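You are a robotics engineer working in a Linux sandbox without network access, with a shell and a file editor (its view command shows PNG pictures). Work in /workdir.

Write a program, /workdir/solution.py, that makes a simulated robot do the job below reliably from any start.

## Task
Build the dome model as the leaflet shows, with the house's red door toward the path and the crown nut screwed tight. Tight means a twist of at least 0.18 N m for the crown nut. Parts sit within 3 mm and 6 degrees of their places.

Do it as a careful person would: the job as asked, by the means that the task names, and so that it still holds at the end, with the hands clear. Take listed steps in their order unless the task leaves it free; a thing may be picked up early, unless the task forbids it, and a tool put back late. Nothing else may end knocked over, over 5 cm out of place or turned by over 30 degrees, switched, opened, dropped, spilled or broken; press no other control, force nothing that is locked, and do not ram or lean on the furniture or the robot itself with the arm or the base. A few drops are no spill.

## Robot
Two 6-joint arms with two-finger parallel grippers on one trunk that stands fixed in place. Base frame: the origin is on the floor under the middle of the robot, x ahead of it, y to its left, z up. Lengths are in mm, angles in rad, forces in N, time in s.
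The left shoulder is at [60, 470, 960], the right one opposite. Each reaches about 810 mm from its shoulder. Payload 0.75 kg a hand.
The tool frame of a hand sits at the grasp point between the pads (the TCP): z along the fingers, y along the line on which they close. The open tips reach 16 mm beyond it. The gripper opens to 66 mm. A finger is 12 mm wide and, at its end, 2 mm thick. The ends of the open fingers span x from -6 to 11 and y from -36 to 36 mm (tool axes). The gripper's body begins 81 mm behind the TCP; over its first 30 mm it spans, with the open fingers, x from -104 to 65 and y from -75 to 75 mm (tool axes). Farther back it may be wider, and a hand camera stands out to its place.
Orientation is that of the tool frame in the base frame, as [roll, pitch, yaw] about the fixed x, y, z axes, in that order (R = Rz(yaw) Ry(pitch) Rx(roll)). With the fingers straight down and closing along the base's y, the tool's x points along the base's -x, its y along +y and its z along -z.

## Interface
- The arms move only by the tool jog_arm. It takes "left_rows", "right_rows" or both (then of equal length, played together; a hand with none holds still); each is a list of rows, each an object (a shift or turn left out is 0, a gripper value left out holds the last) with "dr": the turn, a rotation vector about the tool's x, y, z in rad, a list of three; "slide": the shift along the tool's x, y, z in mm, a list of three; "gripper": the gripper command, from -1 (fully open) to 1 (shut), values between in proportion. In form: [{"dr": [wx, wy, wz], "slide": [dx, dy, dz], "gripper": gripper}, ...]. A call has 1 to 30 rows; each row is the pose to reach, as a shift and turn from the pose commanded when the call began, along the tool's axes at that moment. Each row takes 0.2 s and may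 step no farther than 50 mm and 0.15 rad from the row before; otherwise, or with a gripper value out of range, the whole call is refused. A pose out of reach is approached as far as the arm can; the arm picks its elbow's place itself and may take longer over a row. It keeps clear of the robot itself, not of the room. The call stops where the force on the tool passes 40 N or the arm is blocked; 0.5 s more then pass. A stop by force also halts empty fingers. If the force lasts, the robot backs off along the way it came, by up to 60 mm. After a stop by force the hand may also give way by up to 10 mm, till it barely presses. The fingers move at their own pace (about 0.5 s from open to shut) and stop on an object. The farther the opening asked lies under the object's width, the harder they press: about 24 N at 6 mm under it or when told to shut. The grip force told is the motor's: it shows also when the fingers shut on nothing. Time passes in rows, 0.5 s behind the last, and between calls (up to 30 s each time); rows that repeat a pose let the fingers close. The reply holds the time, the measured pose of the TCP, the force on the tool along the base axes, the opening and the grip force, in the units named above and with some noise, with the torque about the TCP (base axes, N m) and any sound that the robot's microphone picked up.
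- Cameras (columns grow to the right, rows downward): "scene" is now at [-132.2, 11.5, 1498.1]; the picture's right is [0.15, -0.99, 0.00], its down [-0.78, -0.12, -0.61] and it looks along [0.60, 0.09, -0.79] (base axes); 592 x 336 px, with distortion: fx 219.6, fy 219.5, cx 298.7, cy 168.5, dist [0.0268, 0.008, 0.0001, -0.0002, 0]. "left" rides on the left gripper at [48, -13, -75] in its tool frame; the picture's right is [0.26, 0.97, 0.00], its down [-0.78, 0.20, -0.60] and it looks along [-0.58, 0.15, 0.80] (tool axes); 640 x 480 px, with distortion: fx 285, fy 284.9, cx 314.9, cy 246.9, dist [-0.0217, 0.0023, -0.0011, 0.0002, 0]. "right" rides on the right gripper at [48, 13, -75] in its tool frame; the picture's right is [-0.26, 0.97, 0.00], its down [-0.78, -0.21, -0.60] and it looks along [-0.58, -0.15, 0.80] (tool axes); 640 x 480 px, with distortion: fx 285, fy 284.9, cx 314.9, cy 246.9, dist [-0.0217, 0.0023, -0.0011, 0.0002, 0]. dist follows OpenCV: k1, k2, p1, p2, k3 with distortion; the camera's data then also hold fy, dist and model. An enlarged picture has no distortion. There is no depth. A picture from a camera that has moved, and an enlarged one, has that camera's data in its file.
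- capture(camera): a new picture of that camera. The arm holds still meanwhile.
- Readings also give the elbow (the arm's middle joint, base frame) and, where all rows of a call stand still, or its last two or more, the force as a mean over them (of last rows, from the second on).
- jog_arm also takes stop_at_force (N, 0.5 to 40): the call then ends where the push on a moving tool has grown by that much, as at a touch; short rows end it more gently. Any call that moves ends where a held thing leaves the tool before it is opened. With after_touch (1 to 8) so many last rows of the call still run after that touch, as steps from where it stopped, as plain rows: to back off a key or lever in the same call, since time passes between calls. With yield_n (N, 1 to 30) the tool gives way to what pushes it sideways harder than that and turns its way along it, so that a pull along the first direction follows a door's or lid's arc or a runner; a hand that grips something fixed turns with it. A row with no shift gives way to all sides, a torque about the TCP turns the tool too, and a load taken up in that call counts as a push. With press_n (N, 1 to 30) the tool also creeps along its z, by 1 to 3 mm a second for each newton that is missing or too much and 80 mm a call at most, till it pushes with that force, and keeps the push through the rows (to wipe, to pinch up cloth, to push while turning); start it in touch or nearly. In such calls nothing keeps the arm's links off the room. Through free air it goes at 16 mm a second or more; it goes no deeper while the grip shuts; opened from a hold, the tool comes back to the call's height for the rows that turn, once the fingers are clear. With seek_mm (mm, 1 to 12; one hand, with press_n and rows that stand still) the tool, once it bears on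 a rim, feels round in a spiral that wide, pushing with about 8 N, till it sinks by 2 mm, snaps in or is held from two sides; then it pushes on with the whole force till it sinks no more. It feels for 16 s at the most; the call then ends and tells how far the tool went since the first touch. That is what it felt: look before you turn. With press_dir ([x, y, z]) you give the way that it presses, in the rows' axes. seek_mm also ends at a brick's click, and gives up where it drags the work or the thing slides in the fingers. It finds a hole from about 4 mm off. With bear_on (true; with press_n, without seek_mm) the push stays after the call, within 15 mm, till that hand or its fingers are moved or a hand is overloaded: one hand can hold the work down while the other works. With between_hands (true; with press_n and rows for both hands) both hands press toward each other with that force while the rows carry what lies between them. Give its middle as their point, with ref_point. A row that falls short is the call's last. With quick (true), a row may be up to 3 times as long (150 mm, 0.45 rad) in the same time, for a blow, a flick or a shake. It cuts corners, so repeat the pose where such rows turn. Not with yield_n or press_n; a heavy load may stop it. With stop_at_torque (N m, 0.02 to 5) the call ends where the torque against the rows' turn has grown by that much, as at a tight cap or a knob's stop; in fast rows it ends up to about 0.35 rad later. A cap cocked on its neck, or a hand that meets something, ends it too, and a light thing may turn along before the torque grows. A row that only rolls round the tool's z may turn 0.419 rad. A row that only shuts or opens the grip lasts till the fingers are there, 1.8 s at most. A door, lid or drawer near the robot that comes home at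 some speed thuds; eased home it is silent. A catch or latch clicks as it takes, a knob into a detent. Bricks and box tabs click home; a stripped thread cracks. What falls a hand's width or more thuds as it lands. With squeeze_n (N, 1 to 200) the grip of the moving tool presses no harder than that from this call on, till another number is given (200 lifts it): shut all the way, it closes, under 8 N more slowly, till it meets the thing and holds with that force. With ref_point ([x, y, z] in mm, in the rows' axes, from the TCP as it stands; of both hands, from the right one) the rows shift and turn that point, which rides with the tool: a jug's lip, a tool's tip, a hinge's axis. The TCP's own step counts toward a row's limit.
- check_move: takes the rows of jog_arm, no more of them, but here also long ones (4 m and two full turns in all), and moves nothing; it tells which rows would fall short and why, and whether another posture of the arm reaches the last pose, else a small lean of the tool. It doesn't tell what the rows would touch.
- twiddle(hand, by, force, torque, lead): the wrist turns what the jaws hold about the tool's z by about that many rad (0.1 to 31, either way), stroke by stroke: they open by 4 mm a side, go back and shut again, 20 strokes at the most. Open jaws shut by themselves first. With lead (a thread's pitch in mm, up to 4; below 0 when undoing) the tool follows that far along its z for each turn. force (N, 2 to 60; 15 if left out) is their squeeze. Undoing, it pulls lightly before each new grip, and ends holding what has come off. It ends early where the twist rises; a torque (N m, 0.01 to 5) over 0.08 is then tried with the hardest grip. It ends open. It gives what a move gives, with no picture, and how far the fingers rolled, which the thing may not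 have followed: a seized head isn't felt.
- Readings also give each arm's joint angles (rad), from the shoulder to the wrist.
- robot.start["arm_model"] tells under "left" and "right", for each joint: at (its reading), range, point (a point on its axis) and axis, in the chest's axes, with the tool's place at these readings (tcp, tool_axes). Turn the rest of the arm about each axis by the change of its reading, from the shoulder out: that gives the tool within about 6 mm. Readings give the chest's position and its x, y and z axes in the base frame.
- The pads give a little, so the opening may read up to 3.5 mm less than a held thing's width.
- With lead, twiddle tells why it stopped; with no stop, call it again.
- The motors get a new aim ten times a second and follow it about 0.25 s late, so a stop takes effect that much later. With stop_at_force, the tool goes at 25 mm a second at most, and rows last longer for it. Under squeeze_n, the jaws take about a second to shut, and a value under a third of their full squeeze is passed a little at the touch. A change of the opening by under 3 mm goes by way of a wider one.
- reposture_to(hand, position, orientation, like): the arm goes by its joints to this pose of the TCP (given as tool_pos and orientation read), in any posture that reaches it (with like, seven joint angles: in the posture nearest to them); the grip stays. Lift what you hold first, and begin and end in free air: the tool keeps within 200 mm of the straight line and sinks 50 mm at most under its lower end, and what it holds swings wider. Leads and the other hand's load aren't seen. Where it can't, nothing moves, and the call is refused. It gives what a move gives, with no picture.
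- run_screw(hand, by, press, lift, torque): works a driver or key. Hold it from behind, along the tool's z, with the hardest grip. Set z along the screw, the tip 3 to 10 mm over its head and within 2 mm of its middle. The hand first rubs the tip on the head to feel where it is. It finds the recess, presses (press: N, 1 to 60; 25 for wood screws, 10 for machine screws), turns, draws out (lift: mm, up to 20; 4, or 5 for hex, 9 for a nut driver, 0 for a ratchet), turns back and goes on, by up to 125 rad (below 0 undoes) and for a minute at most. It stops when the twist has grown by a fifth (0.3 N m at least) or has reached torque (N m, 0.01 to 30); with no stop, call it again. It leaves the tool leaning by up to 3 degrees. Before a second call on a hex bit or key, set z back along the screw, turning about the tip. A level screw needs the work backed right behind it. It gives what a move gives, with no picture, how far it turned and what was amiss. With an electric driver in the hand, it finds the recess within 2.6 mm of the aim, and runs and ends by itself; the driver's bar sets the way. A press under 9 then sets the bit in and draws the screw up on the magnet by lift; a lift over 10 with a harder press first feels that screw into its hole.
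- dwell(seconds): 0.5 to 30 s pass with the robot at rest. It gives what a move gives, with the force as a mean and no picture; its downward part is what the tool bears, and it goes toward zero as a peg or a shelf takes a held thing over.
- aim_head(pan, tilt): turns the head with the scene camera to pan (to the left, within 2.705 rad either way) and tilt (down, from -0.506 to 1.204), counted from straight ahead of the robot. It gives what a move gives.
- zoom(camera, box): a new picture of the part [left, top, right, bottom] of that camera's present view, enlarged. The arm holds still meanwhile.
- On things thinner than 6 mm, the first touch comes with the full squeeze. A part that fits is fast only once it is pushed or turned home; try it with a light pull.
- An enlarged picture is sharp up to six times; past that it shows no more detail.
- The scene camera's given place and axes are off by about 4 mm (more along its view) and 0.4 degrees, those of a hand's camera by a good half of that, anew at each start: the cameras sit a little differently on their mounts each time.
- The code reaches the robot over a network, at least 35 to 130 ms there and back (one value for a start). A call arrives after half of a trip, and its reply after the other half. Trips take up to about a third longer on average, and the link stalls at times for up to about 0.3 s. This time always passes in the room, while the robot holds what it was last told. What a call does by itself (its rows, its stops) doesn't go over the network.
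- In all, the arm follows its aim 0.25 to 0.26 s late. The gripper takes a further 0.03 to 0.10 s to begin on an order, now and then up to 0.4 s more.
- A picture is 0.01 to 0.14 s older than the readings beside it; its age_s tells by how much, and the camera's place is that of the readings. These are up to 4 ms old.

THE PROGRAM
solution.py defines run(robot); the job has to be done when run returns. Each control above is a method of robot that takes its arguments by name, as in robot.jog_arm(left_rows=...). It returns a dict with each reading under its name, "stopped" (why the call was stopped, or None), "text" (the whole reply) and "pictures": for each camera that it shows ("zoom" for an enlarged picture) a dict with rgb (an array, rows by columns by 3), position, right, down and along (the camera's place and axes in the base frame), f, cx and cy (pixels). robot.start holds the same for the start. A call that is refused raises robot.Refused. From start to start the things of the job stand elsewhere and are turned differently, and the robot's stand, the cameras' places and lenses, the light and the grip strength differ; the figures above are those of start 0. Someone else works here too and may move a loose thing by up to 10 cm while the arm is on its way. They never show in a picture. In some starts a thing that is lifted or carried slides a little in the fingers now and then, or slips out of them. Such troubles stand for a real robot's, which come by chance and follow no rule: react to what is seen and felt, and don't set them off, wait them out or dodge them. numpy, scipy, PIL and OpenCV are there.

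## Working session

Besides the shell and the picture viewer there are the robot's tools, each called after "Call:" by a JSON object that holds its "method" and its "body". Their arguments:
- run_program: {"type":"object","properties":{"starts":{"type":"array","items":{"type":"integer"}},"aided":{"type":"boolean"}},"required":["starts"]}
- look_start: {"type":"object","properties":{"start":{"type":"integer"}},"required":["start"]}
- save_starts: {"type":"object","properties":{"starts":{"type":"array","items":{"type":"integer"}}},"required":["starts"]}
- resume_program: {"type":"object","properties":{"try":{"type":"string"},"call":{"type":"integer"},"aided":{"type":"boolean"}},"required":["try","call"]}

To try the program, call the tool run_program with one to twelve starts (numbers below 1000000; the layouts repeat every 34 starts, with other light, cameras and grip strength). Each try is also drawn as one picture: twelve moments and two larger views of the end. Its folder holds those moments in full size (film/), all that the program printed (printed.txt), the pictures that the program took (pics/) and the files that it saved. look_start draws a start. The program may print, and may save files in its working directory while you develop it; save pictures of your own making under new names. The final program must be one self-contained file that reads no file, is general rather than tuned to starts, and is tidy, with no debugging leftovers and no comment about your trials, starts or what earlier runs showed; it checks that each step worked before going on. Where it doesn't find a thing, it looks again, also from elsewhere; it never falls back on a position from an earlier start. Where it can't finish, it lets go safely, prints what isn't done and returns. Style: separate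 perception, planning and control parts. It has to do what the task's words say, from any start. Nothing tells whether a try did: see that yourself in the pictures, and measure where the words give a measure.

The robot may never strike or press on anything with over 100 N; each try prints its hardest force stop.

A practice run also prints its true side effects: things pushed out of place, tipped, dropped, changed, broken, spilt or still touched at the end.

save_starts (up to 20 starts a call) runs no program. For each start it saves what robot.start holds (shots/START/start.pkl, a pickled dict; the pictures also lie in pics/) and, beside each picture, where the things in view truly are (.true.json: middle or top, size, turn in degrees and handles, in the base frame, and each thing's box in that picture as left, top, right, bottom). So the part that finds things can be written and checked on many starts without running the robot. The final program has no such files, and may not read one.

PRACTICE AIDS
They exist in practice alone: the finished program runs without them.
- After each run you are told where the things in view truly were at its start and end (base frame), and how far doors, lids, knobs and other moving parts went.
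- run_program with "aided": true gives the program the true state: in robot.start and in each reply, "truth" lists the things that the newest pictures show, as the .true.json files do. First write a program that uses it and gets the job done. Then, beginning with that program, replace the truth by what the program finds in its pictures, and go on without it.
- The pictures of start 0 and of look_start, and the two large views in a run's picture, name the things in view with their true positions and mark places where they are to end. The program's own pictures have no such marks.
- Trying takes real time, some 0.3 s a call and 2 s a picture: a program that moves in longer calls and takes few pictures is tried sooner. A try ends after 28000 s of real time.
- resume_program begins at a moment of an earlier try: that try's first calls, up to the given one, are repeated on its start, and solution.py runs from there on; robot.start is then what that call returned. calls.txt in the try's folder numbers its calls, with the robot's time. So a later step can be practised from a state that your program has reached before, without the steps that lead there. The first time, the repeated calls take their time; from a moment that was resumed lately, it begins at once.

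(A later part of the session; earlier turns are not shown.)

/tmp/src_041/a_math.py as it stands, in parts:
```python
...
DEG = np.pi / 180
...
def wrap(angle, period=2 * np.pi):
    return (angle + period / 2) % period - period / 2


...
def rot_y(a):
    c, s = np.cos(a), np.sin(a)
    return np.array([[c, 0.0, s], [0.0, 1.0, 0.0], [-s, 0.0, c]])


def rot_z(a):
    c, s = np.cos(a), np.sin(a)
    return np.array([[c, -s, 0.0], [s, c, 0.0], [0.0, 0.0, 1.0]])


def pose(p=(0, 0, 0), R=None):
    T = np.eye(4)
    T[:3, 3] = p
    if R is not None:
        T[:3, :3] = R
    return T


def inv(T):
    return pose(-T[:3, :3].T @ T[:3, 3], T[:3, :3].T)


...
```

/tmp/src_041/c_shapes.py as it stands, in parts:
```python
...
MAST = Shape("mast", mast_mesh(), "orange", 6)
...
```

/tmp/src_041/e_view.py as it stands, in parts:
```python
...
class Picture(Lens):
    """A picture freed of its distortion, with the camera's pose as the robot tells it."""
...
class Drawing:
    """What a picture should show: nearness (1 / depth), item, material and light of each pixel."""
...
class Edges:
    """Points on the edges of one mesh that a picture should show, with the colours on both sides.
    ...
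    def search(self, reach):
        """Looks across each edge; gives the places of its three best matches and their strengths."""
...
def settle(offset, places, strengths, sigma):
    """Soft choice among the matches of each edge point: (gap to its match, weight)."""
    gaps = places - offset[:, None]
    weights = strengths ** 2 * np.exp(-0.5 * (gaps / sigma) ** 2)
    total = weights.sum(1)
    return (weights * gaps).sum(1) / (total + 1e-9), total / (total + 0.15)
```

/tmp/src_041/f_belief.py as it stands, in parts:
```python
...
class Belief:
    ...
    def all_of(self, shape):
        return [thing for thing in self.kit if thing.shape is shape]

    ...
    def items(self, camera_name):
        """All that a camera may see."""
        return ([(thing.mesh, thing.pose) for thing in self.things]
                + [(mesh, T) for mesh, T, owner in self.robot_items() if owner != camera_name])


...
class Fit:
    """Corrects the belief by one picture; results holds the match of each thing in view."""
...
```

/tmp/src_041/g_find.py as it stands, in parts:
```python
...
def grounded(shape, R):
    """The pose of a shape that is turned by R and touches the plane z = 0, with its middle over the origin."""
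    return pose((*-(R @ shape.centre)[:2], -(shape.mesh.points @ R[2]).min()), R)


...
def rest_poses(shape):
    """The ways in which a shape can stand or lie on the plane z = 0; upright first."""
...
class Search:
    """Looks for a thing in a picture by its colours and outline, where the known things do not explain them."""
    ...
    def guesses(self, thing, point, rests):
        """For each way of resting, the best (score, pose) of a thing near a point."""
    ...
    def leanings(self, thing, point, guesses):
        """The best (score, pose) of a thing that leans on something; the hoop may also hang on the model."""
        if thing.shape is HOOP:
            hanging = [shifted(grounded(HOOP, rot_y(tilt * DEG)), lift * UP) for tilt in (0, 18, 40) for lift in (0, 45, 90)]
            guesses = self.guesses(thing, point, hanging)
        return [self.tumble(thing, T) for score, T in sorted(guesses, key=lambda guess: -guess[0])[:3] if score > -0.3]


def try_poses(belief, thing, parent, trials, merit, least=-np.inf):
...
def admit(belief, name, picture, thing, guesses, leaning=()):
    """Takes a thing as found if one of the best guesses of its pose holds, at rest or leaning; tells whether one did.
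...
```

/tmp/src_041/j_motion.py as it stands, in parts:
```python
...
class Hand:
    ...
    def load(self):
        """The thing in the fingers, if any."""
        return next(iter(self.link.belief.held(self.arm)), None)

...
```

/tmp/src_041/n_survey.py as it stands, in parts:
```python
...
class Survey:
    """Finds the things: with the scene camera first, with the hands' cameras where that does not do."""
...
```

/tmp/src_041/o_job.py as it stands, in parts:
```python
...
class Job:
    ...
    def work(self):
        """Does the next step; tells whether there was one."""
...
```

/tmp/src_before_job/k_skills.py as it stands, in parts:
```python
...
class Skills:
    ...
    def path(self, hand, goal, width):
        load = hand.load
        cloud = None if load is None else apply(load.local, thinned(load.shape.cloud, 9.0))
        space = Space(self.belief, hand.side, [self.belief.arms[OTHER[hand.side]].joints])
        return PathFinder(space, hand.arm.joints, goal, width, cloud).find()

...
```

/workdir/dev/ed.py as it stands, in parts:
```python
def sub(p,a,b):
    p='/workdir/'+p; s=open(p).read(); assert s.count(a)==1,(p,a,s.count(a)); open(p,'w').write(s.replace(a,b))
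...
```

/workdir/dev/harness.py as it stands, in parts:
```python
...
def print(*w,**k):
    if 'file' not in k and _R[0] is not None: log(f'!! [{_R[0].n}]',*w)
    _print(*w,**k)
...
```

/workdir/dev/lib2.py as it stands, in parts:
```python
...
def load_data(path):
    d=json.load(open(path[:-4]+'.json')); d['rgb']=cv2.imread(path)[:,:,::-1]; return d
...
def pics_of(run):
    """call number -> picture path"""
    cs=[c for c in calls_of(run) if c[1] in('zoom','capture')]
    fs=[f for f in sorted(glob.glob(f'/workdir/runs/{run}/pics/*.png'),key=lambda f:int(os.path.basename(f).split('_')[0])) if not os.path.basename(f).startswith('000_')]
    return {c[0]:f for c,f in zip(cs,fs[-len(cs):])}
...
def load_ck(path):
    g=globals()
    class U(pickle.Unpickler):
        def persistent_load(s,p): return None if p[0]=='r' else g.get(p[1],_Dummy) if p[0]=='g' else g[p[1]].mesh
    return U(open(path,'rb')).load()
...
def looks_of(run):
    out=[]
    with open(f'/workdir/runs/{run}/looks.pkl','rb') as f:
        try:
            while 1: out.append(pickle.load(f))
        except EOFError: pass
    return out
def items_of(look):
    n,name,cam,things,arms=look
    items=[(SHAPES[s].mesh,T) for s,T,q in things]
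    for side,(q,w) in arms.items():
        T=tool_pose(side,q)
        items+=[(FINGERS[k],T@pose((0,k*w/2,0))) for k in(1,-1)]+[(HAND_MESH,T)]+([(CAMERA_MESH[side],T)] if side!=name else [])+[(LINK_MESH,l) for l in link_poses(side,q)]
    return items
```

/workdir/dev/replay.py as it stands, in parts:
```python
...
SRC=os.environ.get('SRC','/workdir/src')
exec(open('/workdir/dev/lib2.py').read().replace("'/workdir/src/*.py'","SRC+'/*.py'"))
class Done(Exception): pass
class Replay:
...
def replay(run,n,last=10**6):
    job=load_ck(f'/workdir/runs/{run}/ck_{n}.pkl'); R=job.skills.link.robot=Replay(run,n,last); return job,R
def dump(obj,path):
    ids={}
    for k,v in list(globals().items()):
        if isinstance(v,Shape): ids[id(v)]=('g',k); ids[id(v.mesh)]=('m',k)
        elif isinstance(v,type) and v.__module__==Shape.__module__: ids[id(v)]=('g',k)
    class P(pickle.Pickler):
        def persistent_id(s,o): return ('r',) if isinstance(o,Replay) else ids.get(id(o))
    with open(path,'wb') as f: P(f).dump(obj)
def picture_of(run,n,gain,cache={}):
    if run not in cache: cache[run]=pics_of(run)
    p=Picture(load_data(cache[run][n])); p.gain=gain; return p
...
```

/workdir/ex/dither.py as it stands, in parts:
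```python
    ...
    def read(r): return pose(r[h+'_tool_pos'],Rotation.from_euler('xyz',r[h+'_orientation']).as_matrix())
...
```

View /tmp/a.png

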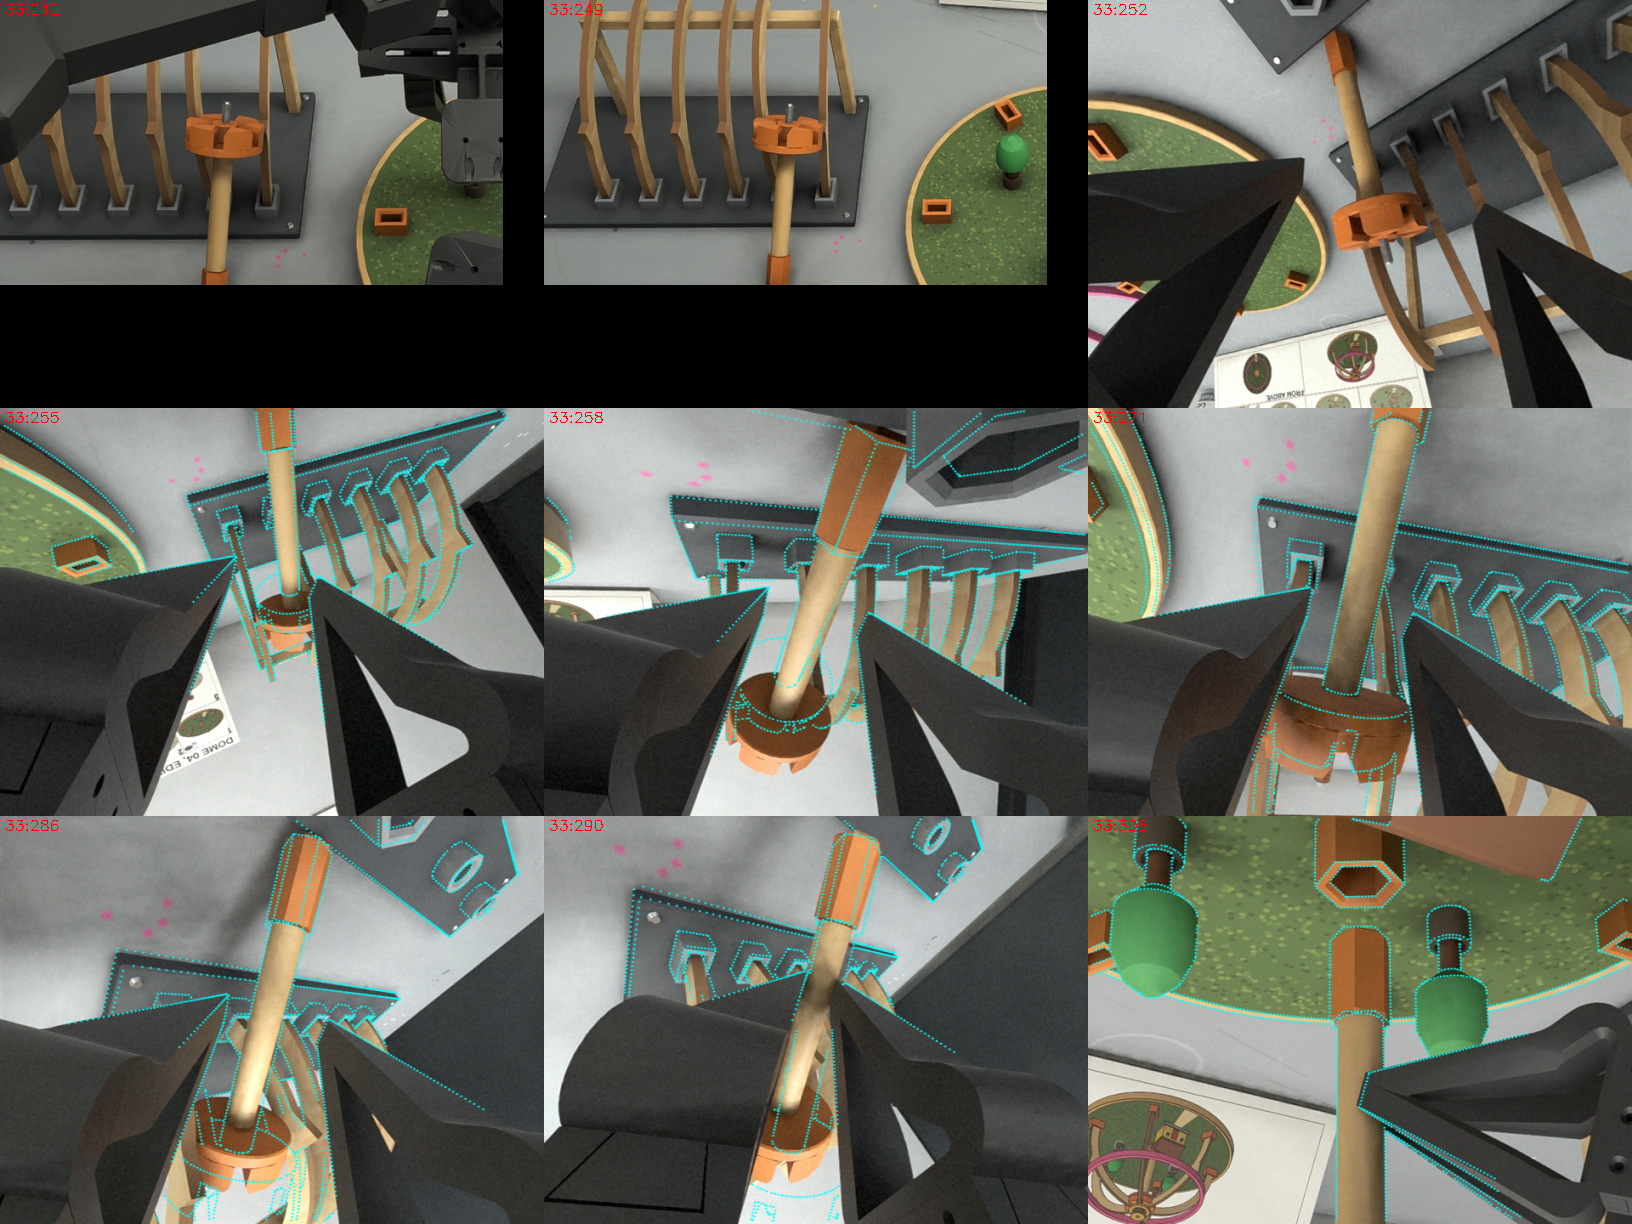

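```bash
cd /workdir; grep -n "mast" runs/042_start133/log.txt | sed -n 1,32p | cut -c1-230; echo; grep -n "admit.*mast\|step mast\|Setback\|SLID\|placed mast" runs/040_start31/log.txt | cut -c1-200; python3 - <<'E'
import json
for n in range(32):
    tr=json.load(open(f'/workdir/shots/{n}/pics/000_scene.true.json'))['things']
    print(n,[(t['name'][-4:],t['foot_top_z']) for t in tr if 'mast' in t['name'] or 'tree' in t['name']])
E
```

```text
8:   [18] admit scene mast False [-0.21] []
9:   [19] admit scene mast False [-0.15] []
10:   [20] admit scene mast False [-0.05] []
24:   [34] admit scene mast False [0.37] []
25:   [35] admit scene mast False [0.32] []
39:   [55] admit scene mast False [-0.17] []
40:   [56] admit scene mast False [-0.23] []
42:   [58] admit scene mast False [0.36] []
43:   [59] admit scene mast False [-0.27] []
46:   [63] admit right mast False [0.] []
47:   [64] admit right mast False [0.] []
48:   [65] admit right mast False [-0.19] []
51:   [70] admit left mast False [0.14] []
54:   [75] admit right mast False [0.] []
55:   [76] admit right mast False [-0.13] []
57:   [79] admit left mast False [0.] []
58:   [80] admit left mast False [0.] []
59:   [81] admit left mast False [0.03] []
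61:   [84] admit right mast False [0.04] []
63:   [87] admit left mast False [0.17] []
64:   [88] admit left mast False [0.11] []
65:   [89] admit left mast False [0.12] []
101:   [133] admit scene mast True [-0.17  0.44  0.47  0.46  0.06  0.08 -0.2 ] [0.54 0.54 0.53] [351.7  191.9  801.56] [-0.58  0.72  0.39] 52
103:   [136] admit left mast True [ 0.    0.42  0.43  0.42 -0.01 -0.02  0.    0.43] [0.44 0.34 0.43] [370.66 180.22 770.24] [0.26 0.94 0.22] 89
113:   [149] look left: base:0.69/290 house:0.56/51 hoop:0.86/44 roof:0.72/32 mast:0.01/19 nut:0.69/16
134:   [171] look left: rack:0.50/153 tree:0.84/45 rib:0.57/45 mast:0.16/24 rib:0.66/9
142:   [183] look right: base:0.80/282 hoop:0.86/138 rack:0.78/84 mast:0.06/46 tree:0.65/35 roof:0.78/34 house:0.49/27
160:   [199] look scene: base:0.75/293 rack:0.66/228 mast:0.12/41 roof:0.59/29 house:0.35/28 hoop:0.83/20 tree:0.87/17 rib:0.34/16 rib:0.83/14 rib:0.87/10 rib:0.85/10 rib:0.29/6
162:   [201] look scene: mast:0.07/123
163:   [202] look scene: mast:0.07/123
165:   [206] admit scene mast True [-0.18  0.44  0.47  0.46  0.09  0.08 -0.2 ] [0.55 0.54 0.53] [353.28 193.27 798.21] [0.3  0.87 0.39] 110
167:   [209] admit left mast True [ 0.    0.22  0.25  0.25  0.23  0.25 -0.12  0.25] [ 0.25 -0.01  0.28] [395.81 173.57 816.99] [ 0.34  0.34 -0.88] 66

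11:   [21] admit scene mast False [-0.12] []
29:   [39] admit scene mast False [0.34] []
30:   [40] admit scene mast False [0.3] []
53:   [72] admit scene mast False [-0.13] []
59:   [78] admit scene mast False [0.35] []
65:   [86] admit right mast False [0.04] []
66:   [87] admit right mast False [0.] []
67:   [88] admit right mast False [0.03] []
68:   [89] admit right mast False [-0.19] []
75:   [98] admit left mast False [0.1] []
76:   [99] admit left mast False [0.] []
77:   [100] admit left mast False [0.03] []
83:   [107] admit right mast False [0.05] []
84:   [108] admit right mast False [0.] []
88:   [113] admit right mast False [0.] []
89:   [114] admit right mast False [-0.12] []
90:   [115] admit right mast False [0.] []
93:   [119] admit left mast False [0.] []
94:   [120] admit left mast False [0.] []
95:   [121] admit left mast False [0.] []
98:   [126] admit left mast False [0.16] []
99:   [127] admit left mast False [0.1] []
100:   [128] admit left mast False [0.12] []
135:   [169] admit scene mast True [-0.21  0.43  0.42  0.42  0.05  0.06 -0.22] [0.5 0.5 0.5] [355.89 194.39 794.68] [-0.58  0.73  0.36] 53
137:   [173] admit left mast True [ 0.    0.2   0.21  0.2   0.28  0.25 -0.16  0.28] [0.35 0.28 0.37] [394.7  187.63 815.04] [ 0.47  0.25 -0.84] -154
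170:   [211] admit scene mast True [-0.21  0.43  0.43  0.42  0.05  0.06 -0.22] [0.5 0.5 0.5] [358.19 195.23 791.67] [0.3  0.88 0.36] 110
172:   [214] admit left mast False [-0.1   0.53  0.54  0.54  0.27  0.27  0.14  0.54] [0.56 0.48 0.55]
174:   [217] admit right mast False [0.   0.17 0.15 0.14 0.   0.   0.  ] [0.31 0.32 0.33]
175:   [218] admit right mast False [0.   0.   0.   0.   0.04 0.04 0.01] [0.03 0.04 0.01]
176:   [219] admit right mast False [ 0.    0.2   0.2   0.19 -0.    0.08 -0.12] [0.33 0.33 0.34]
177:   [220] admit right mast False [-0.21 -0.49 -0.49 -0.49 -0.2  -0.2  -0.37] [0. 0. 0.]
179:   [223] admit left mast True [ 0.1   0.2   0.2   0.22  0.05  0.07 -0.09] [0.47 0.47 0.47] [352.72 191.43 801.73] [-0.48  0.42  0.77] 32
181:   [226] admit left mast True [ 0.    0.33  0.33  0.33  0.11  0.11 -0.06  0.33] [0.34 0.44 0.33] [350.56 192.3  802.44] [-0.48  0.4   0.78] 32
237:[289] step mast pick 0.20 left [ 0.  0. 55.] 13.8 1.4s
243:[299] step mast set in -0.29 0.0s
260:   placed mast [ 0.11 -0.12  0.17 -0.02  0.02 -0.03] misfit 0.08
379:   [471] SLID rib [-0.07  0.28  1.89  0.11 -0.58  0.2 ] left:0.54>0.64
0 [('tree', [740.0, 801.0]), ('tree', [740.0, 801.0]), ('mast', [740.0, 891.0])]
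1 [('tree', [740.0, 801.0]), ('tree', [740.0, 801.0]), ('mast', [740.0, 891.0])]
2 [('tree', [740.0, 801.0]), ('tree', [740.0, 801.0]), ('mast', [740.0, 891.0])]
3 [('tree', [740.0, 801.0]), ('tree', [740.0, 801.0]), ('mast', [740.0, 891.0])]
4 [('tree', [740.0, 801.0]), ('tree', [740.0, 801.0]), ('mast', [740.0, 891.0])]
5 [('tree', [749.0, 810.0]), ('tree', [740.0, 801.0]), ('mast', [740.0, 891.0])]
6 [('tree', [740.0, 801.0]), ('tree', [740.0, 801.0]), ('mast', [740.0, 891.0])]
7 [('tree', [740.0, 801.0]), ('tree', [749.0, 810.0]), ('mast', [740.0, 891.0])]
8 [('tree', [740.0, 801.0]), ('tree', [749.0, 810.0]), ('mast', [740.0, 891.0])]
9 [('tree', [740.0, 801.0]), ('tree', [740.0, 801.0]), ('mast', [740.0, 891.0])]
10 [('tree', [740.0, 801.0]), ('tree', [740.0, 801.0]), ('mast', [740.0, 891.0])]
11 [('tree', [740.0, 801.0]), ('tree', [740.0, 801.0]), ('mast', [740.0, 891.0])]
12 [('tree', [740.0, 801.0]), ('tree', [740.0, 801.0]), ('mast', [749.0, 900.0])]
13 [('tree', [740.0, 801.0]), ('tree', [740.0, 801.0]), ('mast', [740.0, 891.0])]
14 [('tree', [740.0, 801.0]), ('tree', [740.0, 801.0]), ('mast', [740.0, 891.0])]
15 [('tree', [740.0, 801.0]), ('tree', [740.0, 801.0]), ('mast', [740.0, 891.0])]
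16 [('tree', [740.0, 801.0]), ('tree', [749.0, 810.0]), ('mast', [749.0, 900.0])]
17 [('tree', [740.0, 801.0]), ('tree', [749.0, 810.0]), ('mast', [740.0, 891.0])]
18 [('tree', [740.0, 801.0]), ('tree', [740.0, 801.0]), ('mast', [740.0, 891.0])]
19 [('tree', [749.0, 810.0]), ('tree', [740.0, 801.0]), ('mast', [740.0, 891.0])]
20 [('tree', [740.0, 801.0]), ('tree', [740.0, 801.0]), ('mast', [730.0, 890.0])]
21 [('tree', [740.0, 801.0]), ('tree', [740.0, 801.0]), ('mast', [740.0, 891.0])]
22 [('tree', [740.0, 801.0]), ('tree', [740.0, 801.0]), ('mast', [740.0, 891.0])]
23 [('tree', [740.0, 801.0]), ('tree', [740.0, 801.0]), ('mast', [740.0, 891.0])]
24 [('tree', [740.0, 801.0]), ('tree', [740.0, 801.0]), ('mast', [740.0, 891.0])]
25 [('tree', [740.0, 801.0]), ('tree', [740.0, 801.0]), ('mast', [740.0, 891.0])]
26 [('tree', [740.0, 801.0]), ('tree', [740.0, 801.0]), ('mast', [740.0, 891.0])]
27 [('tree', [740.0, 801.0]), ('tree', [740.0, 801.0]), ('mast', [740.0, 891.0])]
28 [('tree', [749.0, 810.0]), ('tree', [740.0, 801.0]), ('mast', [724.0, 883.0])]
29 [('tree', [740.0, 801.0]), ('tree', [740.0, 801.0]), ('mast', [749.0, 900.0])]
30 [('tree', [740.0, 801.0]), ('tree', [740.0, 801.0]), ('mast', [740.0, 891.0])]
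31 [('tree', [740.0, 801.0]), ('tree', [740.0, 801.0]), ('mast', [725.0, 881.0])]
```

```bash
cd /workdir; python3 - <<'E'
import json
for n in (20,28,31):
    tr=json.load(open(f'/workdir/shots/{n}/pics/000_scene.true.json'))['things']
    print(n,[t for t in tr if 'mast' in t['name']])
E
for r in 040_start20 040_start28; do echo $r; grep -n "admit.*mast True\|step mast\|Setback\|SLID\|placed mast\|checkpoint" runs/$r/log.txt | cut -c1-200 | head -24; done; cat dev/survey_test.py | head -30
```

```text
20 [{'name': 'dome mast', 'centre': [450.0, 264.0, 810.0], 'size': [54.0, 54.0, 151.0], 'yaw': 82.0, 'tilt': 34, 'foot_top_z': [730.0, 890.0], 'box': [265, 124, 280, 162]}]
28 [{'name': 'dome mast', 'centre': [407.0, 178.0, 803.0], 'size': [54.0, 54.0, 151.0], 'yaw': 173.0, 'tilt': 39, 'foot_top_z': [724.0, 883.0], 'box': [233, 131, 250, 171]}]
31 [{'name': 'dome mast', 'centre': [358.0, 188.0, 803.0], 'size': [54.0, 54.0, 151.0], 'yaw': -176.0, 'tilt': 39, 'foot_top_z': [725.0, 881.0], 'box': [237, 102, 256, 149]}]
040_start20
82:== checkpoint 105 house
108:== checkpoint 135 roof
116:   [145] admit scene mast True [-0.12  0.4   0.42  0.45  0.16  0.17 -0.16] [0.63 0.64 0.62] [456.91 261.94 804.05] [0.14 0.85 0.51] 108
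118:   [148] admit left mast True [-0.11  0.43  0.42  0.43  0.21  0.18  0.02  0.43] [0.43 0.37 0.45] [462.99 257.07 800.84] [0.25 0.76 0.6 ] 104
143:== checkpoint 176 right tree
153:   [190] admit scene mast True [-0.13  0.39  0.41  0.42  0.15  0.16 -0.16] [0.65 0.64 0.62] [456.5  261.19 807.76] [-0.63  0.49  0.61] 44
155:   [193] admit left mast True [-0.2   0.3   0.29  0.28  0.01  0.   -0.07  0.3 ] [0.48 0.54 0.64] [454.01 259.31 810.11] [-0.35  0.42  0.84] 50
164:   [206] SLID tree [ 1.17 -0.41 -0.96  0.42 13.6  -0.42] left:0.49>0.64
167:   [208] SLID tree [ -1.14   0.3    0.97  -0.39 -15.04  -0.  ] left:0.64>0.69 right:0.44>0.80
182:== checkpoint 222 left tree
210:== checkpoint 256 mast
213:[258] step mast pick 0.18 left [ 0.  0. 55.] 13.8 1.1s
219:[267] step mast set in -0.27 0.0s
236:   placed mast [0.11 0.15 0.06 0.03 0.   0.67] misfit 0.11
237:== checkpoint 285 rib 1
273:== checkpoint 334 rib 2
294:   [369] SLID rib [ 0.72 -0.39  1.01  0.01 -0.97 -0.42] right:0.61>0.69 scene:0.41>0.67
320:== checkpoint 399 rib 3
356:== checkpoint 450 rib 4
383:== checkpoint 484 rib 5
417:== checkpoint 527 rib 6
444:== checkpoint 557 hoop
471:== checkpoint 586 crown nut
503:== checkpoint 624 screw
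040_start28
67:== checkpoint 90 house
93:== checkpoint 118 roof
97:   [125] admit scene mast True [ 0.1   0.46  0.46  0.48  0.11  0.12 -0.11] [0.69 0.66 0.68] [410.6  185.28 793.79] [-0.53  0.62  0.57] 63
99:   [128] admit left mast True [ 0.    0.19  0.16  0.15  0.15  0.14 -0.13  0.19] [0.25 0.38 0.17] [402.68 182.63 803.09] [-0.16  0.61  0.78] 88
124:== checkpoint 156 right tree
166:!! [201] Setback: the tree slid in the fingers
167:== checkpoint 201 recover
174:== checkpoint 210 right tree
193:== checkpoint 230 left tree
221:== checkpoint 262 mast
224:[264] step mast pick 0.17 left [ 0.  0. 55.] 13.8 1.7s
230:[273] step mast set in -0.29 0.1s
248:   placed mast [ 0.08 -0.07 -0.29 -0.01 -0.27  0.69] misfit 0.13
249:== checkpoint 291 rib 1
285:== checkpoint 337 rib 2
321:== checkpoint 387 rib 3
357:== checkpoint 434 rib 4
385:== checkpoint 465 rib 5
422:== checkpoint 517 rib 6
449:== checkpoint 549 hoop
476:== checkpoint 579 crown nut
489:!! [597] Setback: the right arm stopped: stopped in row 7 (right hand): the held thing left the tool; the commanded pose is now the measured one
490:== checkpoint 597 recover
501:== checkpoint 614 crown nut
from lib2 import *
NAMES={'plywood rib':RIB,'model tree':TREE,'dome mast':MAST,'model house':HOUSE,'house roof':ROOF,'pink hoop':HOOP,'crown nut':NUT,'round turf base':BASE}
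class NoHands(Exception): pass
class Fake:
    Refused=KeyError
    def __init__(s,n):
        s.fresh,s.rest,s.whole,s.tiles=pickle.load(open(f'/workdir/runs/029_start{n}/mosaic.pkl','rb')); s.n=0; s.shots=[]
    def aim_head(s,**a): return s.rest
    def capture(s,camera): return {'pictures':{camera:s.fresh['pictures'][camera]}}
    def zoom(s,camera,box):
        s.n+=1; d=s.fresh['pictures']['scene']; k=592/(box[2]-box[0]); f,cx,cy=d['f']*k,(d['cx']-box[0])*k,(d['cy']-box[1])*k
        out=np.zeros((336,592,3),np.uint8)
        for t in [s.whole]+[t for _,t in s.tiles]:
            r=f/t['f']; src=np.ascontiguousarray(t['rgb']); M=np.array([[r,0,cx-r*t['cx']],[0,r,cy-r*t['cy']]])
            if r<.8: src=cv2.GaussianBlur(src,(0,0),.45/r)
            im=cv2.warpAffine(src,M,(592,336),flags=cv2.INTER_CUBIC,borderMode=cv2.BORDER_REPLICATE); m=cv2.warpAffine(np.full(src.shape[:2],255,np.uint8),M,(592,336))==255
            out[m]=im[m]
        return {'pictures':{'zoom':dict(s.whole,rgb=out,f=f,cx=cx,cy=cy)}}
    def reposture_to(s,**a): raise NoHands()
    jog_arm=reposture_to
for n in map(int,sys.argv[1:]):
    R=Fake(n); lenses={k:Picture(R.fresh['pictures'][k]).balance() for k in SIDES}
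    B=Belief(R.fresh,lenses); L=Link(R,B,R.fresh); E=Eyes(L,lenses); S=Survey(Skills(L,E)); t0=time.time()
    S.find_base(); print(n,'table',B.table.pose[:3,3],'%.1fs'%(time.time()-t0))
    try: S.find_missing()
    except NoHands: print('  needs hands')
    print('  missing',[t.shape.name for t in B.missing],R.n,'zooms %.1fs'%(time.time()-t0))
    tr=json.load(open(f'/workdir/shots/{n}/pics/000_scene.true.json'))['things']
    b=[t for t in tr if 'turf' in t['name']][0]['centre']; d0=B.base.pose[:3,3]-(b[0],b[1],740); out=[]
    for t in B.things:
```

```bash
cd /workdir; mkdir -p /tmp/ms; cat > /tmp/ms_dump.py <<'E'
import sys; sys.path.insert(0,'/workdir/dev')
from replay import *
import replay as RP
run=sys.argv[1]
for ck,last in [tuple(map(int,a.split(':'))) for a in sys.argv[2:]]:
    job,R=replay(run,ck,last)
    def try_spot(s,name,thing,spot,hints=(),old=getattr(Survey,'_ts',Survey.try_spot)):
        if thing.shape is MAST:
            keep={k:(l.rgb,l.smooth) for k,l in s.eyes.lenses.items()}
            dump((s.belief,name,spot,list(hints),s.eyes.lenses[name].gain,run,R.n+1),f'/tmp/ms/{run}_{R.n+1}.pkl')
        return old(s,name,thing,spot,hints)
    if not hasattr(Survey,'_ts'): Survey._ts=Survey.try_spot
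    Survey.try_spot=try_spot
    try: job.work()
    except Done as d: print(run,ck,'done',d)
    except Setback as e: print(run,ck,e)
E
(SRC=/tmp/src_040 OMP_NUM_THREADS=1 python3 /tmp/ms_dump.py 040_start20 135:148 176:193;  SRC=/tmp/src_040 OMP_NUM_THREADS=1 python3 /tmp/ms_dump.py 040_start28 118:128; grep -n checkpoint runs/040_start31/log.txt | head -5) & 
grep -n checkpoint runs/042_start133/log.txt | head -3; SRC=/tmp/src_041 OMP_NUM_THREADS=1 python3 /tmp/ms_dump.py 042_start133 121:136 198:209 239:252; wait; ls /tmp/ms
```

```text
67:== checkpoint 91 house
93:== checkpoint 121 roof
128:== checkpoint 164 right tree
042_start133 121 done 137
042_start133 198 done 210
042_start133 239 done 253
040_start20 135 done 149
040_start20 176 done 194
040_start28 118 done 129
102:== checkpoint 130 house
128:== checkpoint 159 roof
162:== checkpoint 201 right tree
206:== checkpoint 254 left tree
234:== checkpoint 287 mast
040_start20_142.pkl
040_start20_143.pkl
040_start20_144.pkl
040_start20_145.pkl
040_start20_148.pkl
040_start20_187.pkl
040_start20_188.pkl
040_start20_189.pkl
040_start20_190.pkl
040_start20_193.pkl
040_start28_125.pkl
040_start28_128.pkl
042_start133_133.pkl
042_start133_136.pkl
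042_start133_206.pkl
042_start133_209.pkl
042_start133_249.pkl
042_start133_252.pkl
```

```bash
cd /workdir; SRC=/tmp/src_040 OMP_NUM_THREADS=1 python3 /tmp/ms_dump.py 040_start31 159:173 201:226; cat > /tmp/ms_test.py <<'E'
import sys; sys.path.insert(0,'/workdir/dev')
from replay import *
TR={'20':((450,264,810),34),'28':((407,178,803),39),'31':((358,188,803),39),'33':((358,188,803),39)}
fs=[f for f in sorted(glob.glob('/tmp/ms/*.pkl')) if not any(k in f for k in('_142','_143','_144','_187','_188','_189','_217','_218','_219','_220'))]
V=len(sys.argv)>3
for f in fs[int(sys.argv[1])::int(sys.argv[2])]:
    B,name,spot,hints,gain,run,n=load_ck(f); pic=picture_of(run,n,gain); th=B.all_of(MAST)[0]; t0=time.time()
    hints=[]
    S=Search(B,name,pic); g=S.guesses(th,spot,rest_poses(MAST)); le=S.leanings(th,spot,g); t1=time.time()
    r=admit(B,name,pic,th,g,le); c,t=TR[run[-2:]]
    fit=Fit(B,name,pic).run([th]) if r else None
    print(os.path.basename(f),name,r,*(((th.middle-c).round(),'tilt %.0f (%d)'%(np.arccos(th.pose[2,2])/DEG,t),'hex %.0f'%(wrap(np.arctan2(th.pose[2,1],th.pose[2,0]),60*DEG)/DEG),'q %.2f %.2f'%(fit.results[th].quality,fit.results[th].overall)) if r else()),'| lean',[('%.2f/%.0f'%(s,np.arccos(T[2,2])/DEG)) for s,T in le],'%.0f+%.0fs'%(t1-t0,time.time()-t1),flush=True)
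E
cat > /tmp/ms.sh <<'E'
(OMP_NUM_THREADS=1 python3 /tmp/ms_test.py 0 2 > /tmp/ms0.txt 2>&1 & OMP_NUM_THREADS=1 python3 /tmp/ms_test.py 1 2 > /tmp/ms1.txt 2>&1; wait); sort /tmp/ms0.txt /tmp/ms1.txt
E
python3 - <<'E'
import sys; sys.path.insert(0,'/workdir/dev')
from ed import *
sub('src/g_find.py','''            guesses = self.guesses(thing, point, hanging)
''','''            guesses = self.guesses(thing, point, hanging)
        if thing.shape is MAST:
            return self.guesses(thing, point, [grounded(MAST, rot_y(tilt * DEG)) for tilt in range(10, 80, 10)])
''')
E
bash /tmp/ms.sh
```

```text
040_start31 159 done 174
040_start31 201 done 227
040_start20_145.pkl scene True [ 5. -4. -1.] tilt 33 (34) hex 10 q 0.79 0.61 | lean ['0.21/10', '0.43/20', '0.60/30', '0.66/40', '0.63/50', '0.60/60', '0.54/70'] 4+5s
040_start20_148.pkl left True [ 4. -4. -0.] tilt 34 (34) hex 10 q 0.81 0.62 | lean ['0.10/10', '0.25/20', '0.57/30', '0.65/40', '0.45/50', '0.39/60', '0.37/70'] 4+5s
040_start20_190.pkl scene True [ 5. -4. -1.] tilt 33 (34) hex 10 q 0.80 0.60 | lean ['0.21/10', '0.43/20', '0.61/30', '0.66/40', '0.63/50', '0.60/60', '0.54/70'] 4+5s
040_start20_193.pkl left True [ 4. -5.  0.] tilt 33 (34) hex 17 q 0.78 0.69 | lean ['-0.09/10', '0.17/20', '0.52/30', '0.62/40', '0.56/50', '0.46/60', '0.36/70'] 4+3s
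040_start28_125.pkl scene True [-4.  5.  0.] tilt 38 (39) hex -6 q 0.69 0.59 | lean ['0.24/10', '0.42/20', '0.58/30', '0.70/40', '0.70/50', '0.64/60', '0.56/70'] 4+6s
040_start28_128.pkl left True [-4.  5.  0.] tilt 39 (39) hex -16 q 0.85 0.68 | lean ['0.00/10', '0.00/20', '0.14/30', '0.35/40', '0.24/50', '0.14/60', '0.23/70'] 4+1s
040_start31_169.pkl scene True [-7.  5. -1.] tilt 39 (39) hex 20 q 0.84 0.69 | lean ['0.05/10', '0.28/20', '0.43/30', '0.56/40', '0.52/50', '0.51/60', '0.49/70'] 4+6s
040_start31_173.pkl left True [-7.  5. -1.] tilt 39 (39) hex 20 q 0.80 0.67 | lean ['0.00/10', '0.00/20', '0.14/30', '0.41/40', '0.33/50', '0.15/60', '0.29/70'] 4+2s
040_start31_211.pkl scene True [-6.  4. -2.] tilt 39 (39) hex 20 q 0.83 0.68 | lean ['0.05/10', '0.27/20', '0.43/30', '0.56/40', '0.52/50', '0.50/60', '0.49/70'] 4+6s
040_start31_214.pkl left True [-6.  4. -1.] tilt 39 (39) hex 20 q 0.79 0.64 | lean ['0.00/10', '0.00/20', '0.33/30', '0.57/40', '0.57/50', '0.50/60', '0.48/70'] 4+5s
040_start31_223.pkl left True [-6.  4. -1.] tilt 38 (39) hex 20 q 0.83 0.72 | lean ['0.19/10', '0.36/20', '0.52/30', '0.55/40', '0.49/50', '0.48/60', '0.36/70'] 4+3s
040_start31_226.pkl left True [-7.  4. -1.] tilt 39 (39) hex 20 q 0.79 0.72 | lean ['-0.10/10', '0.07/20', '0.27/30', '0.42/40', '0.34/50', '0.37/60', '0.36/70'] 4+5s
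042_start133_133.pkl scene True [-6.  4. -2.] tilt 39 (39) hex 19 q 0.84 0.70 | lean ['0.11/10', '0.31/20', '0.48/30', '0.59/40', '0.54/50', '0.54/60', '0.54/70'] 4+6s
042_start133_136.pkl left True [-6.  3. -0.] tilt 39 (39) hex 20 q 0.82 0.70 | lean ['0.00/10', '-0.01/20', '0.26/30', '0.51/40', '0.47/50', '0.35/60', '0.39/70'] 4+5s
042_start133_206.pkl scene True [-6.  5. -2.] tilt 39 (39) hex 20 q 0.85 0.69 | lean ['0.11/10', '0.31/20', '0.48/30', '0.59/40', '0.54/50', '0.54/60', '0.54/70'] 4+6s
042_start133_209.pkl left True [-6.  4. -1.] tilt 39 (39) hex 20 q 0.81 0.62 | lean ['-0.03/10', '-0.01/20', '0.20/30', '0.43/40', '0.31/50', '0.17/60', '0.13/70'] 4+4s
042_start133_249.pkl scene True [-6.  5. -2.] tilt 39 (39) hex 20 q 0.85 0.69 | lean ['0.11/10', '0.30/20', '0.48/30', '0.59/40', '0.54/50', '0.54/60', '0.53/70'] 4+6s
042_start133_252.pkl left True [-6.  4. -1.] tilt 39 (39) hex 20 q 0.82 0.67 | lean ['0.00/10', '-0.02/20', '0.26/30', '0.49/40', '0.46/50', '0.34/60', '0.37/70'] 4+6s
```

```bash
cd /workdir; cat > /tmp/ph.py <<'E'
import sys; sys.path.insert(0,'/workdir/dev')
from replay import *
import re
def q_of(e,reach=4):
    pl,st=e.search(reach); g,w=settle(np.zeros(len(e)),pl,st,1.0); return w
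for run in sys.argv[1:]:
    log=open(f'/workdir/runs/{run}/log.txt').read(); n0=int(re.findall(r'\[(\d+)\] step mast set in',log)[-1]); P=pics_of(run); L=looks_of(run)
    job=load_ck(sorted(glob.glob(f'/workdir/runs/{run}/ck_*.pkl'))[0])
    for l in [l for l in L if n0-10<=l[0]<=n0+9 and l[0] in P]:
        k=[i for i,t in enumerate(l[3]) if t[0]=='mast' and t[2] is not None]
        if not k: continue
        k=k[0]; pic=Picture(load_data(P[l[0]])); pic.gain=job.eyes.lenses[l[1]].gain; items=items_of(l); T=items[k][1]; out=[]
        for a in range(-30,30,5):
            items[k]=(MAST.mesh,T@pose(R=rot_z(a*DEG))); e=Edges(Drawing(pic,l[2],items),MAST.mesh,inv(l[2])@items[k][1]); out.append(q_of(e).mean())
        out=np.array(out); print(run[4:],l[0]-n0,l[1][0],'best %3d'%(np.argmax(out)*5-30),(out*100).astype(int),len(e))
E
(OMP_NUM_THREADS=1 python3 /tmp/ph.py 042_start133 040_start28 040_start20 040_start31 042_start32 > /tmp/p0.txt & OMP_NUM_THREADS=1 python3 /tmp/ph.py 042_start33 042_start123 042_start132 042_start125 042_start126 > /tmp/p1.txt; wait); cat /tmp/p0.txt /tmp/p1.txt
```

```text
start133 -8 l best -15 [10  9 14 15 10  8  7  6  5  6  7  8] 225
start133 3 l best -25 [47 50 48 49 47 49 50 47 43 48 39 41] 183
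start133 5 r best -25 [68 72 68 67 68 67 67 67 63 70 67 71] 109
start133 7 l best -25 [45 52 48 48 49 45 49 45 45 42 38 40] 183
start133 8 r best -20 [58 67 69 66 64 62 62 65 65 67 65 54] 172
start28 -10 s best -10 [58 62 61 64 67 65 66 57 55 55 62 62] 74
start28 -7 l best  -5 [61 60 62 61 67 68 68 66 63 57 63 60] 171
start28 -4 l best  -5 [50 52 52 51 56 62 57 53 50 49 49 49] 288
start28 0 l best   0 [42 44 46 44 51 56 59 51 51 42 43 43] 205
start28 2 l best  -5 [33 33 34 31 37 43 42 42 41 36 34 32] 195
start28 4 r best   0 [68 62 69 68 67 66 69 68 67 65 67 66] 115
start28 6 l best   0 [37 37 37 37 41 47 48 46 45 40 39 37] 201
start28 7 r best -10 [52 63 62 68 71 70 69 70 70 69 61 54] 166
start20 -10 s best   5 [57 50 49 58 54 59 55 63 53 55 52 59] 88
start20 -7 l best   5 [66 66 67 69 69 71 69 72 68 68 69 63] 166
start20 -4 l best   5 [62 58 60 61 61 65 68 69 64 59 57 59] 254
start20 0 l best   0 [45 45 47 49 49 51 55 54 47 44 43 45] 195
start20 3 l best   0 [50 52 54 55 58 56 58 58 55 47 49 52] 154
start20 5 r best  15 [58 57 54 60 58 55 54 56 58 60 54 57] 101
start20 7 l best   0 [55 57 60 61 60 64 65 63 61 54 52 53] 181
start20 8 r best   0 [54 50 46 41 45 52 55 55 53 52 54 53] 187
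start31 -7 l best   0 [63 61 64 67 65 65 70 67 66 66 66 65] 152
start31 -4 l best   0 [57 58 57 58 57 61 63 60 59 58 57 57] 255
start31 0 l best   0 [44 44 44 43 47 53 59 51 51 47 45 44] 205
start31 2 l best   0 [36 37 41 41 39 49 50 45 45 45 42 37] 191
start31 4 r best  -5 [55 52 58 56 54 61 60 56 53 55 51 53] 118
start31 6 l best  -5 [36 37 38 37 40 45 44 42 43 40 38 36] 188
start31 7 r best   0 [46 48 49 53 55 61 62 58 56 49 47 46] 202
start32 -7 l best  -5 [54 58 58 58 60 61 60 60 59 60 55 57] 156
start32 -4 l best  -5 [46 44 46 48 50 52 52 51 50 51 50 49] 228
start32 0 l best   5 [40 42 42 48 51 50 51 54 50 47 48 45] 173
start32 2 l best  -5 [40 40 39 42 44 49 47 48 46 44 46 41] 170
start32 4 r best -15 [46 48 51 51 46 48 48 43 47 45 42 40] 92
start32 6 l best  -5 [44 45 44 42 50 55 52 52 49 51 48 43] 159
start32 7 r best   0 [36 37 38 44 50 56 59 56 53 45 39 36] 149
start33 -8 l best  -5 [53 54 56 57 59 60 59 58 54 54 56 52] 175
start33 -5 l best   5 [62 64 60 59 64 65 66 66 64 62 61 62] 263
start33 0 l best  -5 [51 51 52 52 57 60 59 60 57 56 54 51] 192
start33 3 l best   5 [34 34 34 34 38 41 39 41 40 35 35 33] 199
start33 5 r best   0 [58 57 54 57 63 64 70 64 66 61 63 61] 64
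start33 7 l best  -5 [43 45 43 41 47 50 48 50 49 46 43 42] 206
start33 8 r best  -5 [39 41 47 58 60 61 60 60 58 53 49 46] 127
start123 -7 l best -10 [55 53 56 55 60 56 56 56 52 53 57 55] 174
start123 -4 l best   0 [49 48 49 48 52 54 55 53 52 50 50 49] 259
start123 0 l best   0 [40 44 43 37 42 49 50 46 43 44 41 43] 184
start123 4 l best  -5 [41 41 40 39 44 51 49 49 48 45 42 42] 186
start123 6 r best   0 [54 58 58 61 61 59 64 61 59 59 60 59] 125
start123 8 l best   0 [41 40 38 43 45 49 51 50 49 45 42 39] 182
start123 9 r best   5 [59 55 52 50 53 59 62 63 62 60 58 59] 211
start132 -10 s best   0 [44 48 52 44 56 60 64 62 52 50 54 48] 114
start132 -7 l best   0 [56 52 55 58 56 59 63 61 60 59 56 54] 172
start132 -4 l best   0 [48 50 49 51 52 56 58 57 52 50 49 50] 242
start132 0 l best   0 [41 40 40 42 46 49 56 51 47 39 42 42] 162
start132 5 l best   0 [42 42 42 45 50 49 53 51 48 42 44 45] 183
start132 8 r best   0 [59 56 62 58 58 65 70 66 63 55 58 61] 106
start125 -10 s best  -5 [49 50 49 55 56 60 57 59 55 53 49 54] 110
start125 -7 l best -15 [51 53 55 59 58 57 58 57 55 54 56 55] 163
start125 -4 l best   0 [58 60 62 61 59 65 67 65 63 61 59 57] 216
start125 0 l best   0 [55 55 54 51 52 59 63 60 62 59 56 56] 169
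start125 4 l best   5 [50 48 49 47 50 54 55 55 54 51 49 49] 183
start125 7 r best  15 [59 62 62 60 64 61 63 64 60 64 60 62] 118
start125 9 l best   0 [47 47 47 48 46 53 53 53 52 50 49 48] 188
start126 -10 s best   0 [47 48 49 51 58 61 66 64 60 52 50 49] 109
start126 -7 l best   0 [53 50 53 54 55 59 59 58 55 54 51 52] 175
start126 -4 l best   0 [39 41 42 41 44 47 48 45 41 38 40 41] 257
start126 0 l best   0 [41 42 41 43 46 49 53 52 46 38 41 42] 185
start126 5 l best   0 [37 35 36 40 42 46 50 46 39 35 37 35] 197
start126 7 r best -10 [67 60 64 68 72 66 66 68 66 66 62 61] 106
start126 9 l best   0 [43 42 45 45 49 50 52 52 44 40 43 43] 199
```

```bash
cd /workdir; ls; ls src dev; wc -l src/*.py; diff -r src /tmp/src_041
```

```text
__pycache__
dev
ex
pics
runs
shots
solution.py
src
start0
dev:
audit.py
base_fit.pkl
bench.py
c2.py
chk_body.py
close.py
cstat.py
cstat2.py
ed.py
errmodel.py
ex_base.py
fine.py
fine2.py
fit_base.py
fit_base2.py
fit_finger.py
fit_finger2.py
fit_parts.py
fit_parts2.py
fit_strip.py
fitplay.py
harness.py
harvest.py
jlog.py
kin0.py
lib.py
lib2.py
mk.sh
mock.py
mock_begin.py
mont.py
mount.py
mount2.py
mount3.py
plan_test.py
quant.py
r_tmp.py
refit.py
refit_all.py
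refit_rib.py
replay.py
replay7.py
slide_test.py
survey_test.py
v.py
why.py
world.py

src:
a_math.py
b_mesh.py
c_shapes.py
d_arm.py
e_view.py
f_belief.py
g_find.py
h_places.py
h_space.py
i_grasps.py
i_swing.py
i_views.py
j_motion.py
k_skills.py
l_insert.py
m_screw.py
n_survey.py
o_job.py
   136 src/a_math.py
   126 src/b_mesh.py
   156 src/c_shapes.py
    82 src/d_arm.py
   261 src/e_view.py
   441 src/f_belief.py
   277 src/g_find.py
    93 src/h_places.py
   218 src/h_space.py
   376 src/i_grasps.py
    47 src/i_swing.py
    45 src/i_views.py
   207 src/j_motion.py
   190 src/k_skills.py
   126 src/l_insert.py
   159 src/m_screw.py
   172 src/n_survey.py
   186 src/o_job.py
  3298 total
diff -r src/g_find.py /tmp/src_041/g_find.py
175,176d174
<         if thing.shape is MAST:
<             return self.guesses(thing, point, [grounded(MAST, rot_y(tilt * DEG)) for tilt in range(10, 80, 10)])
```

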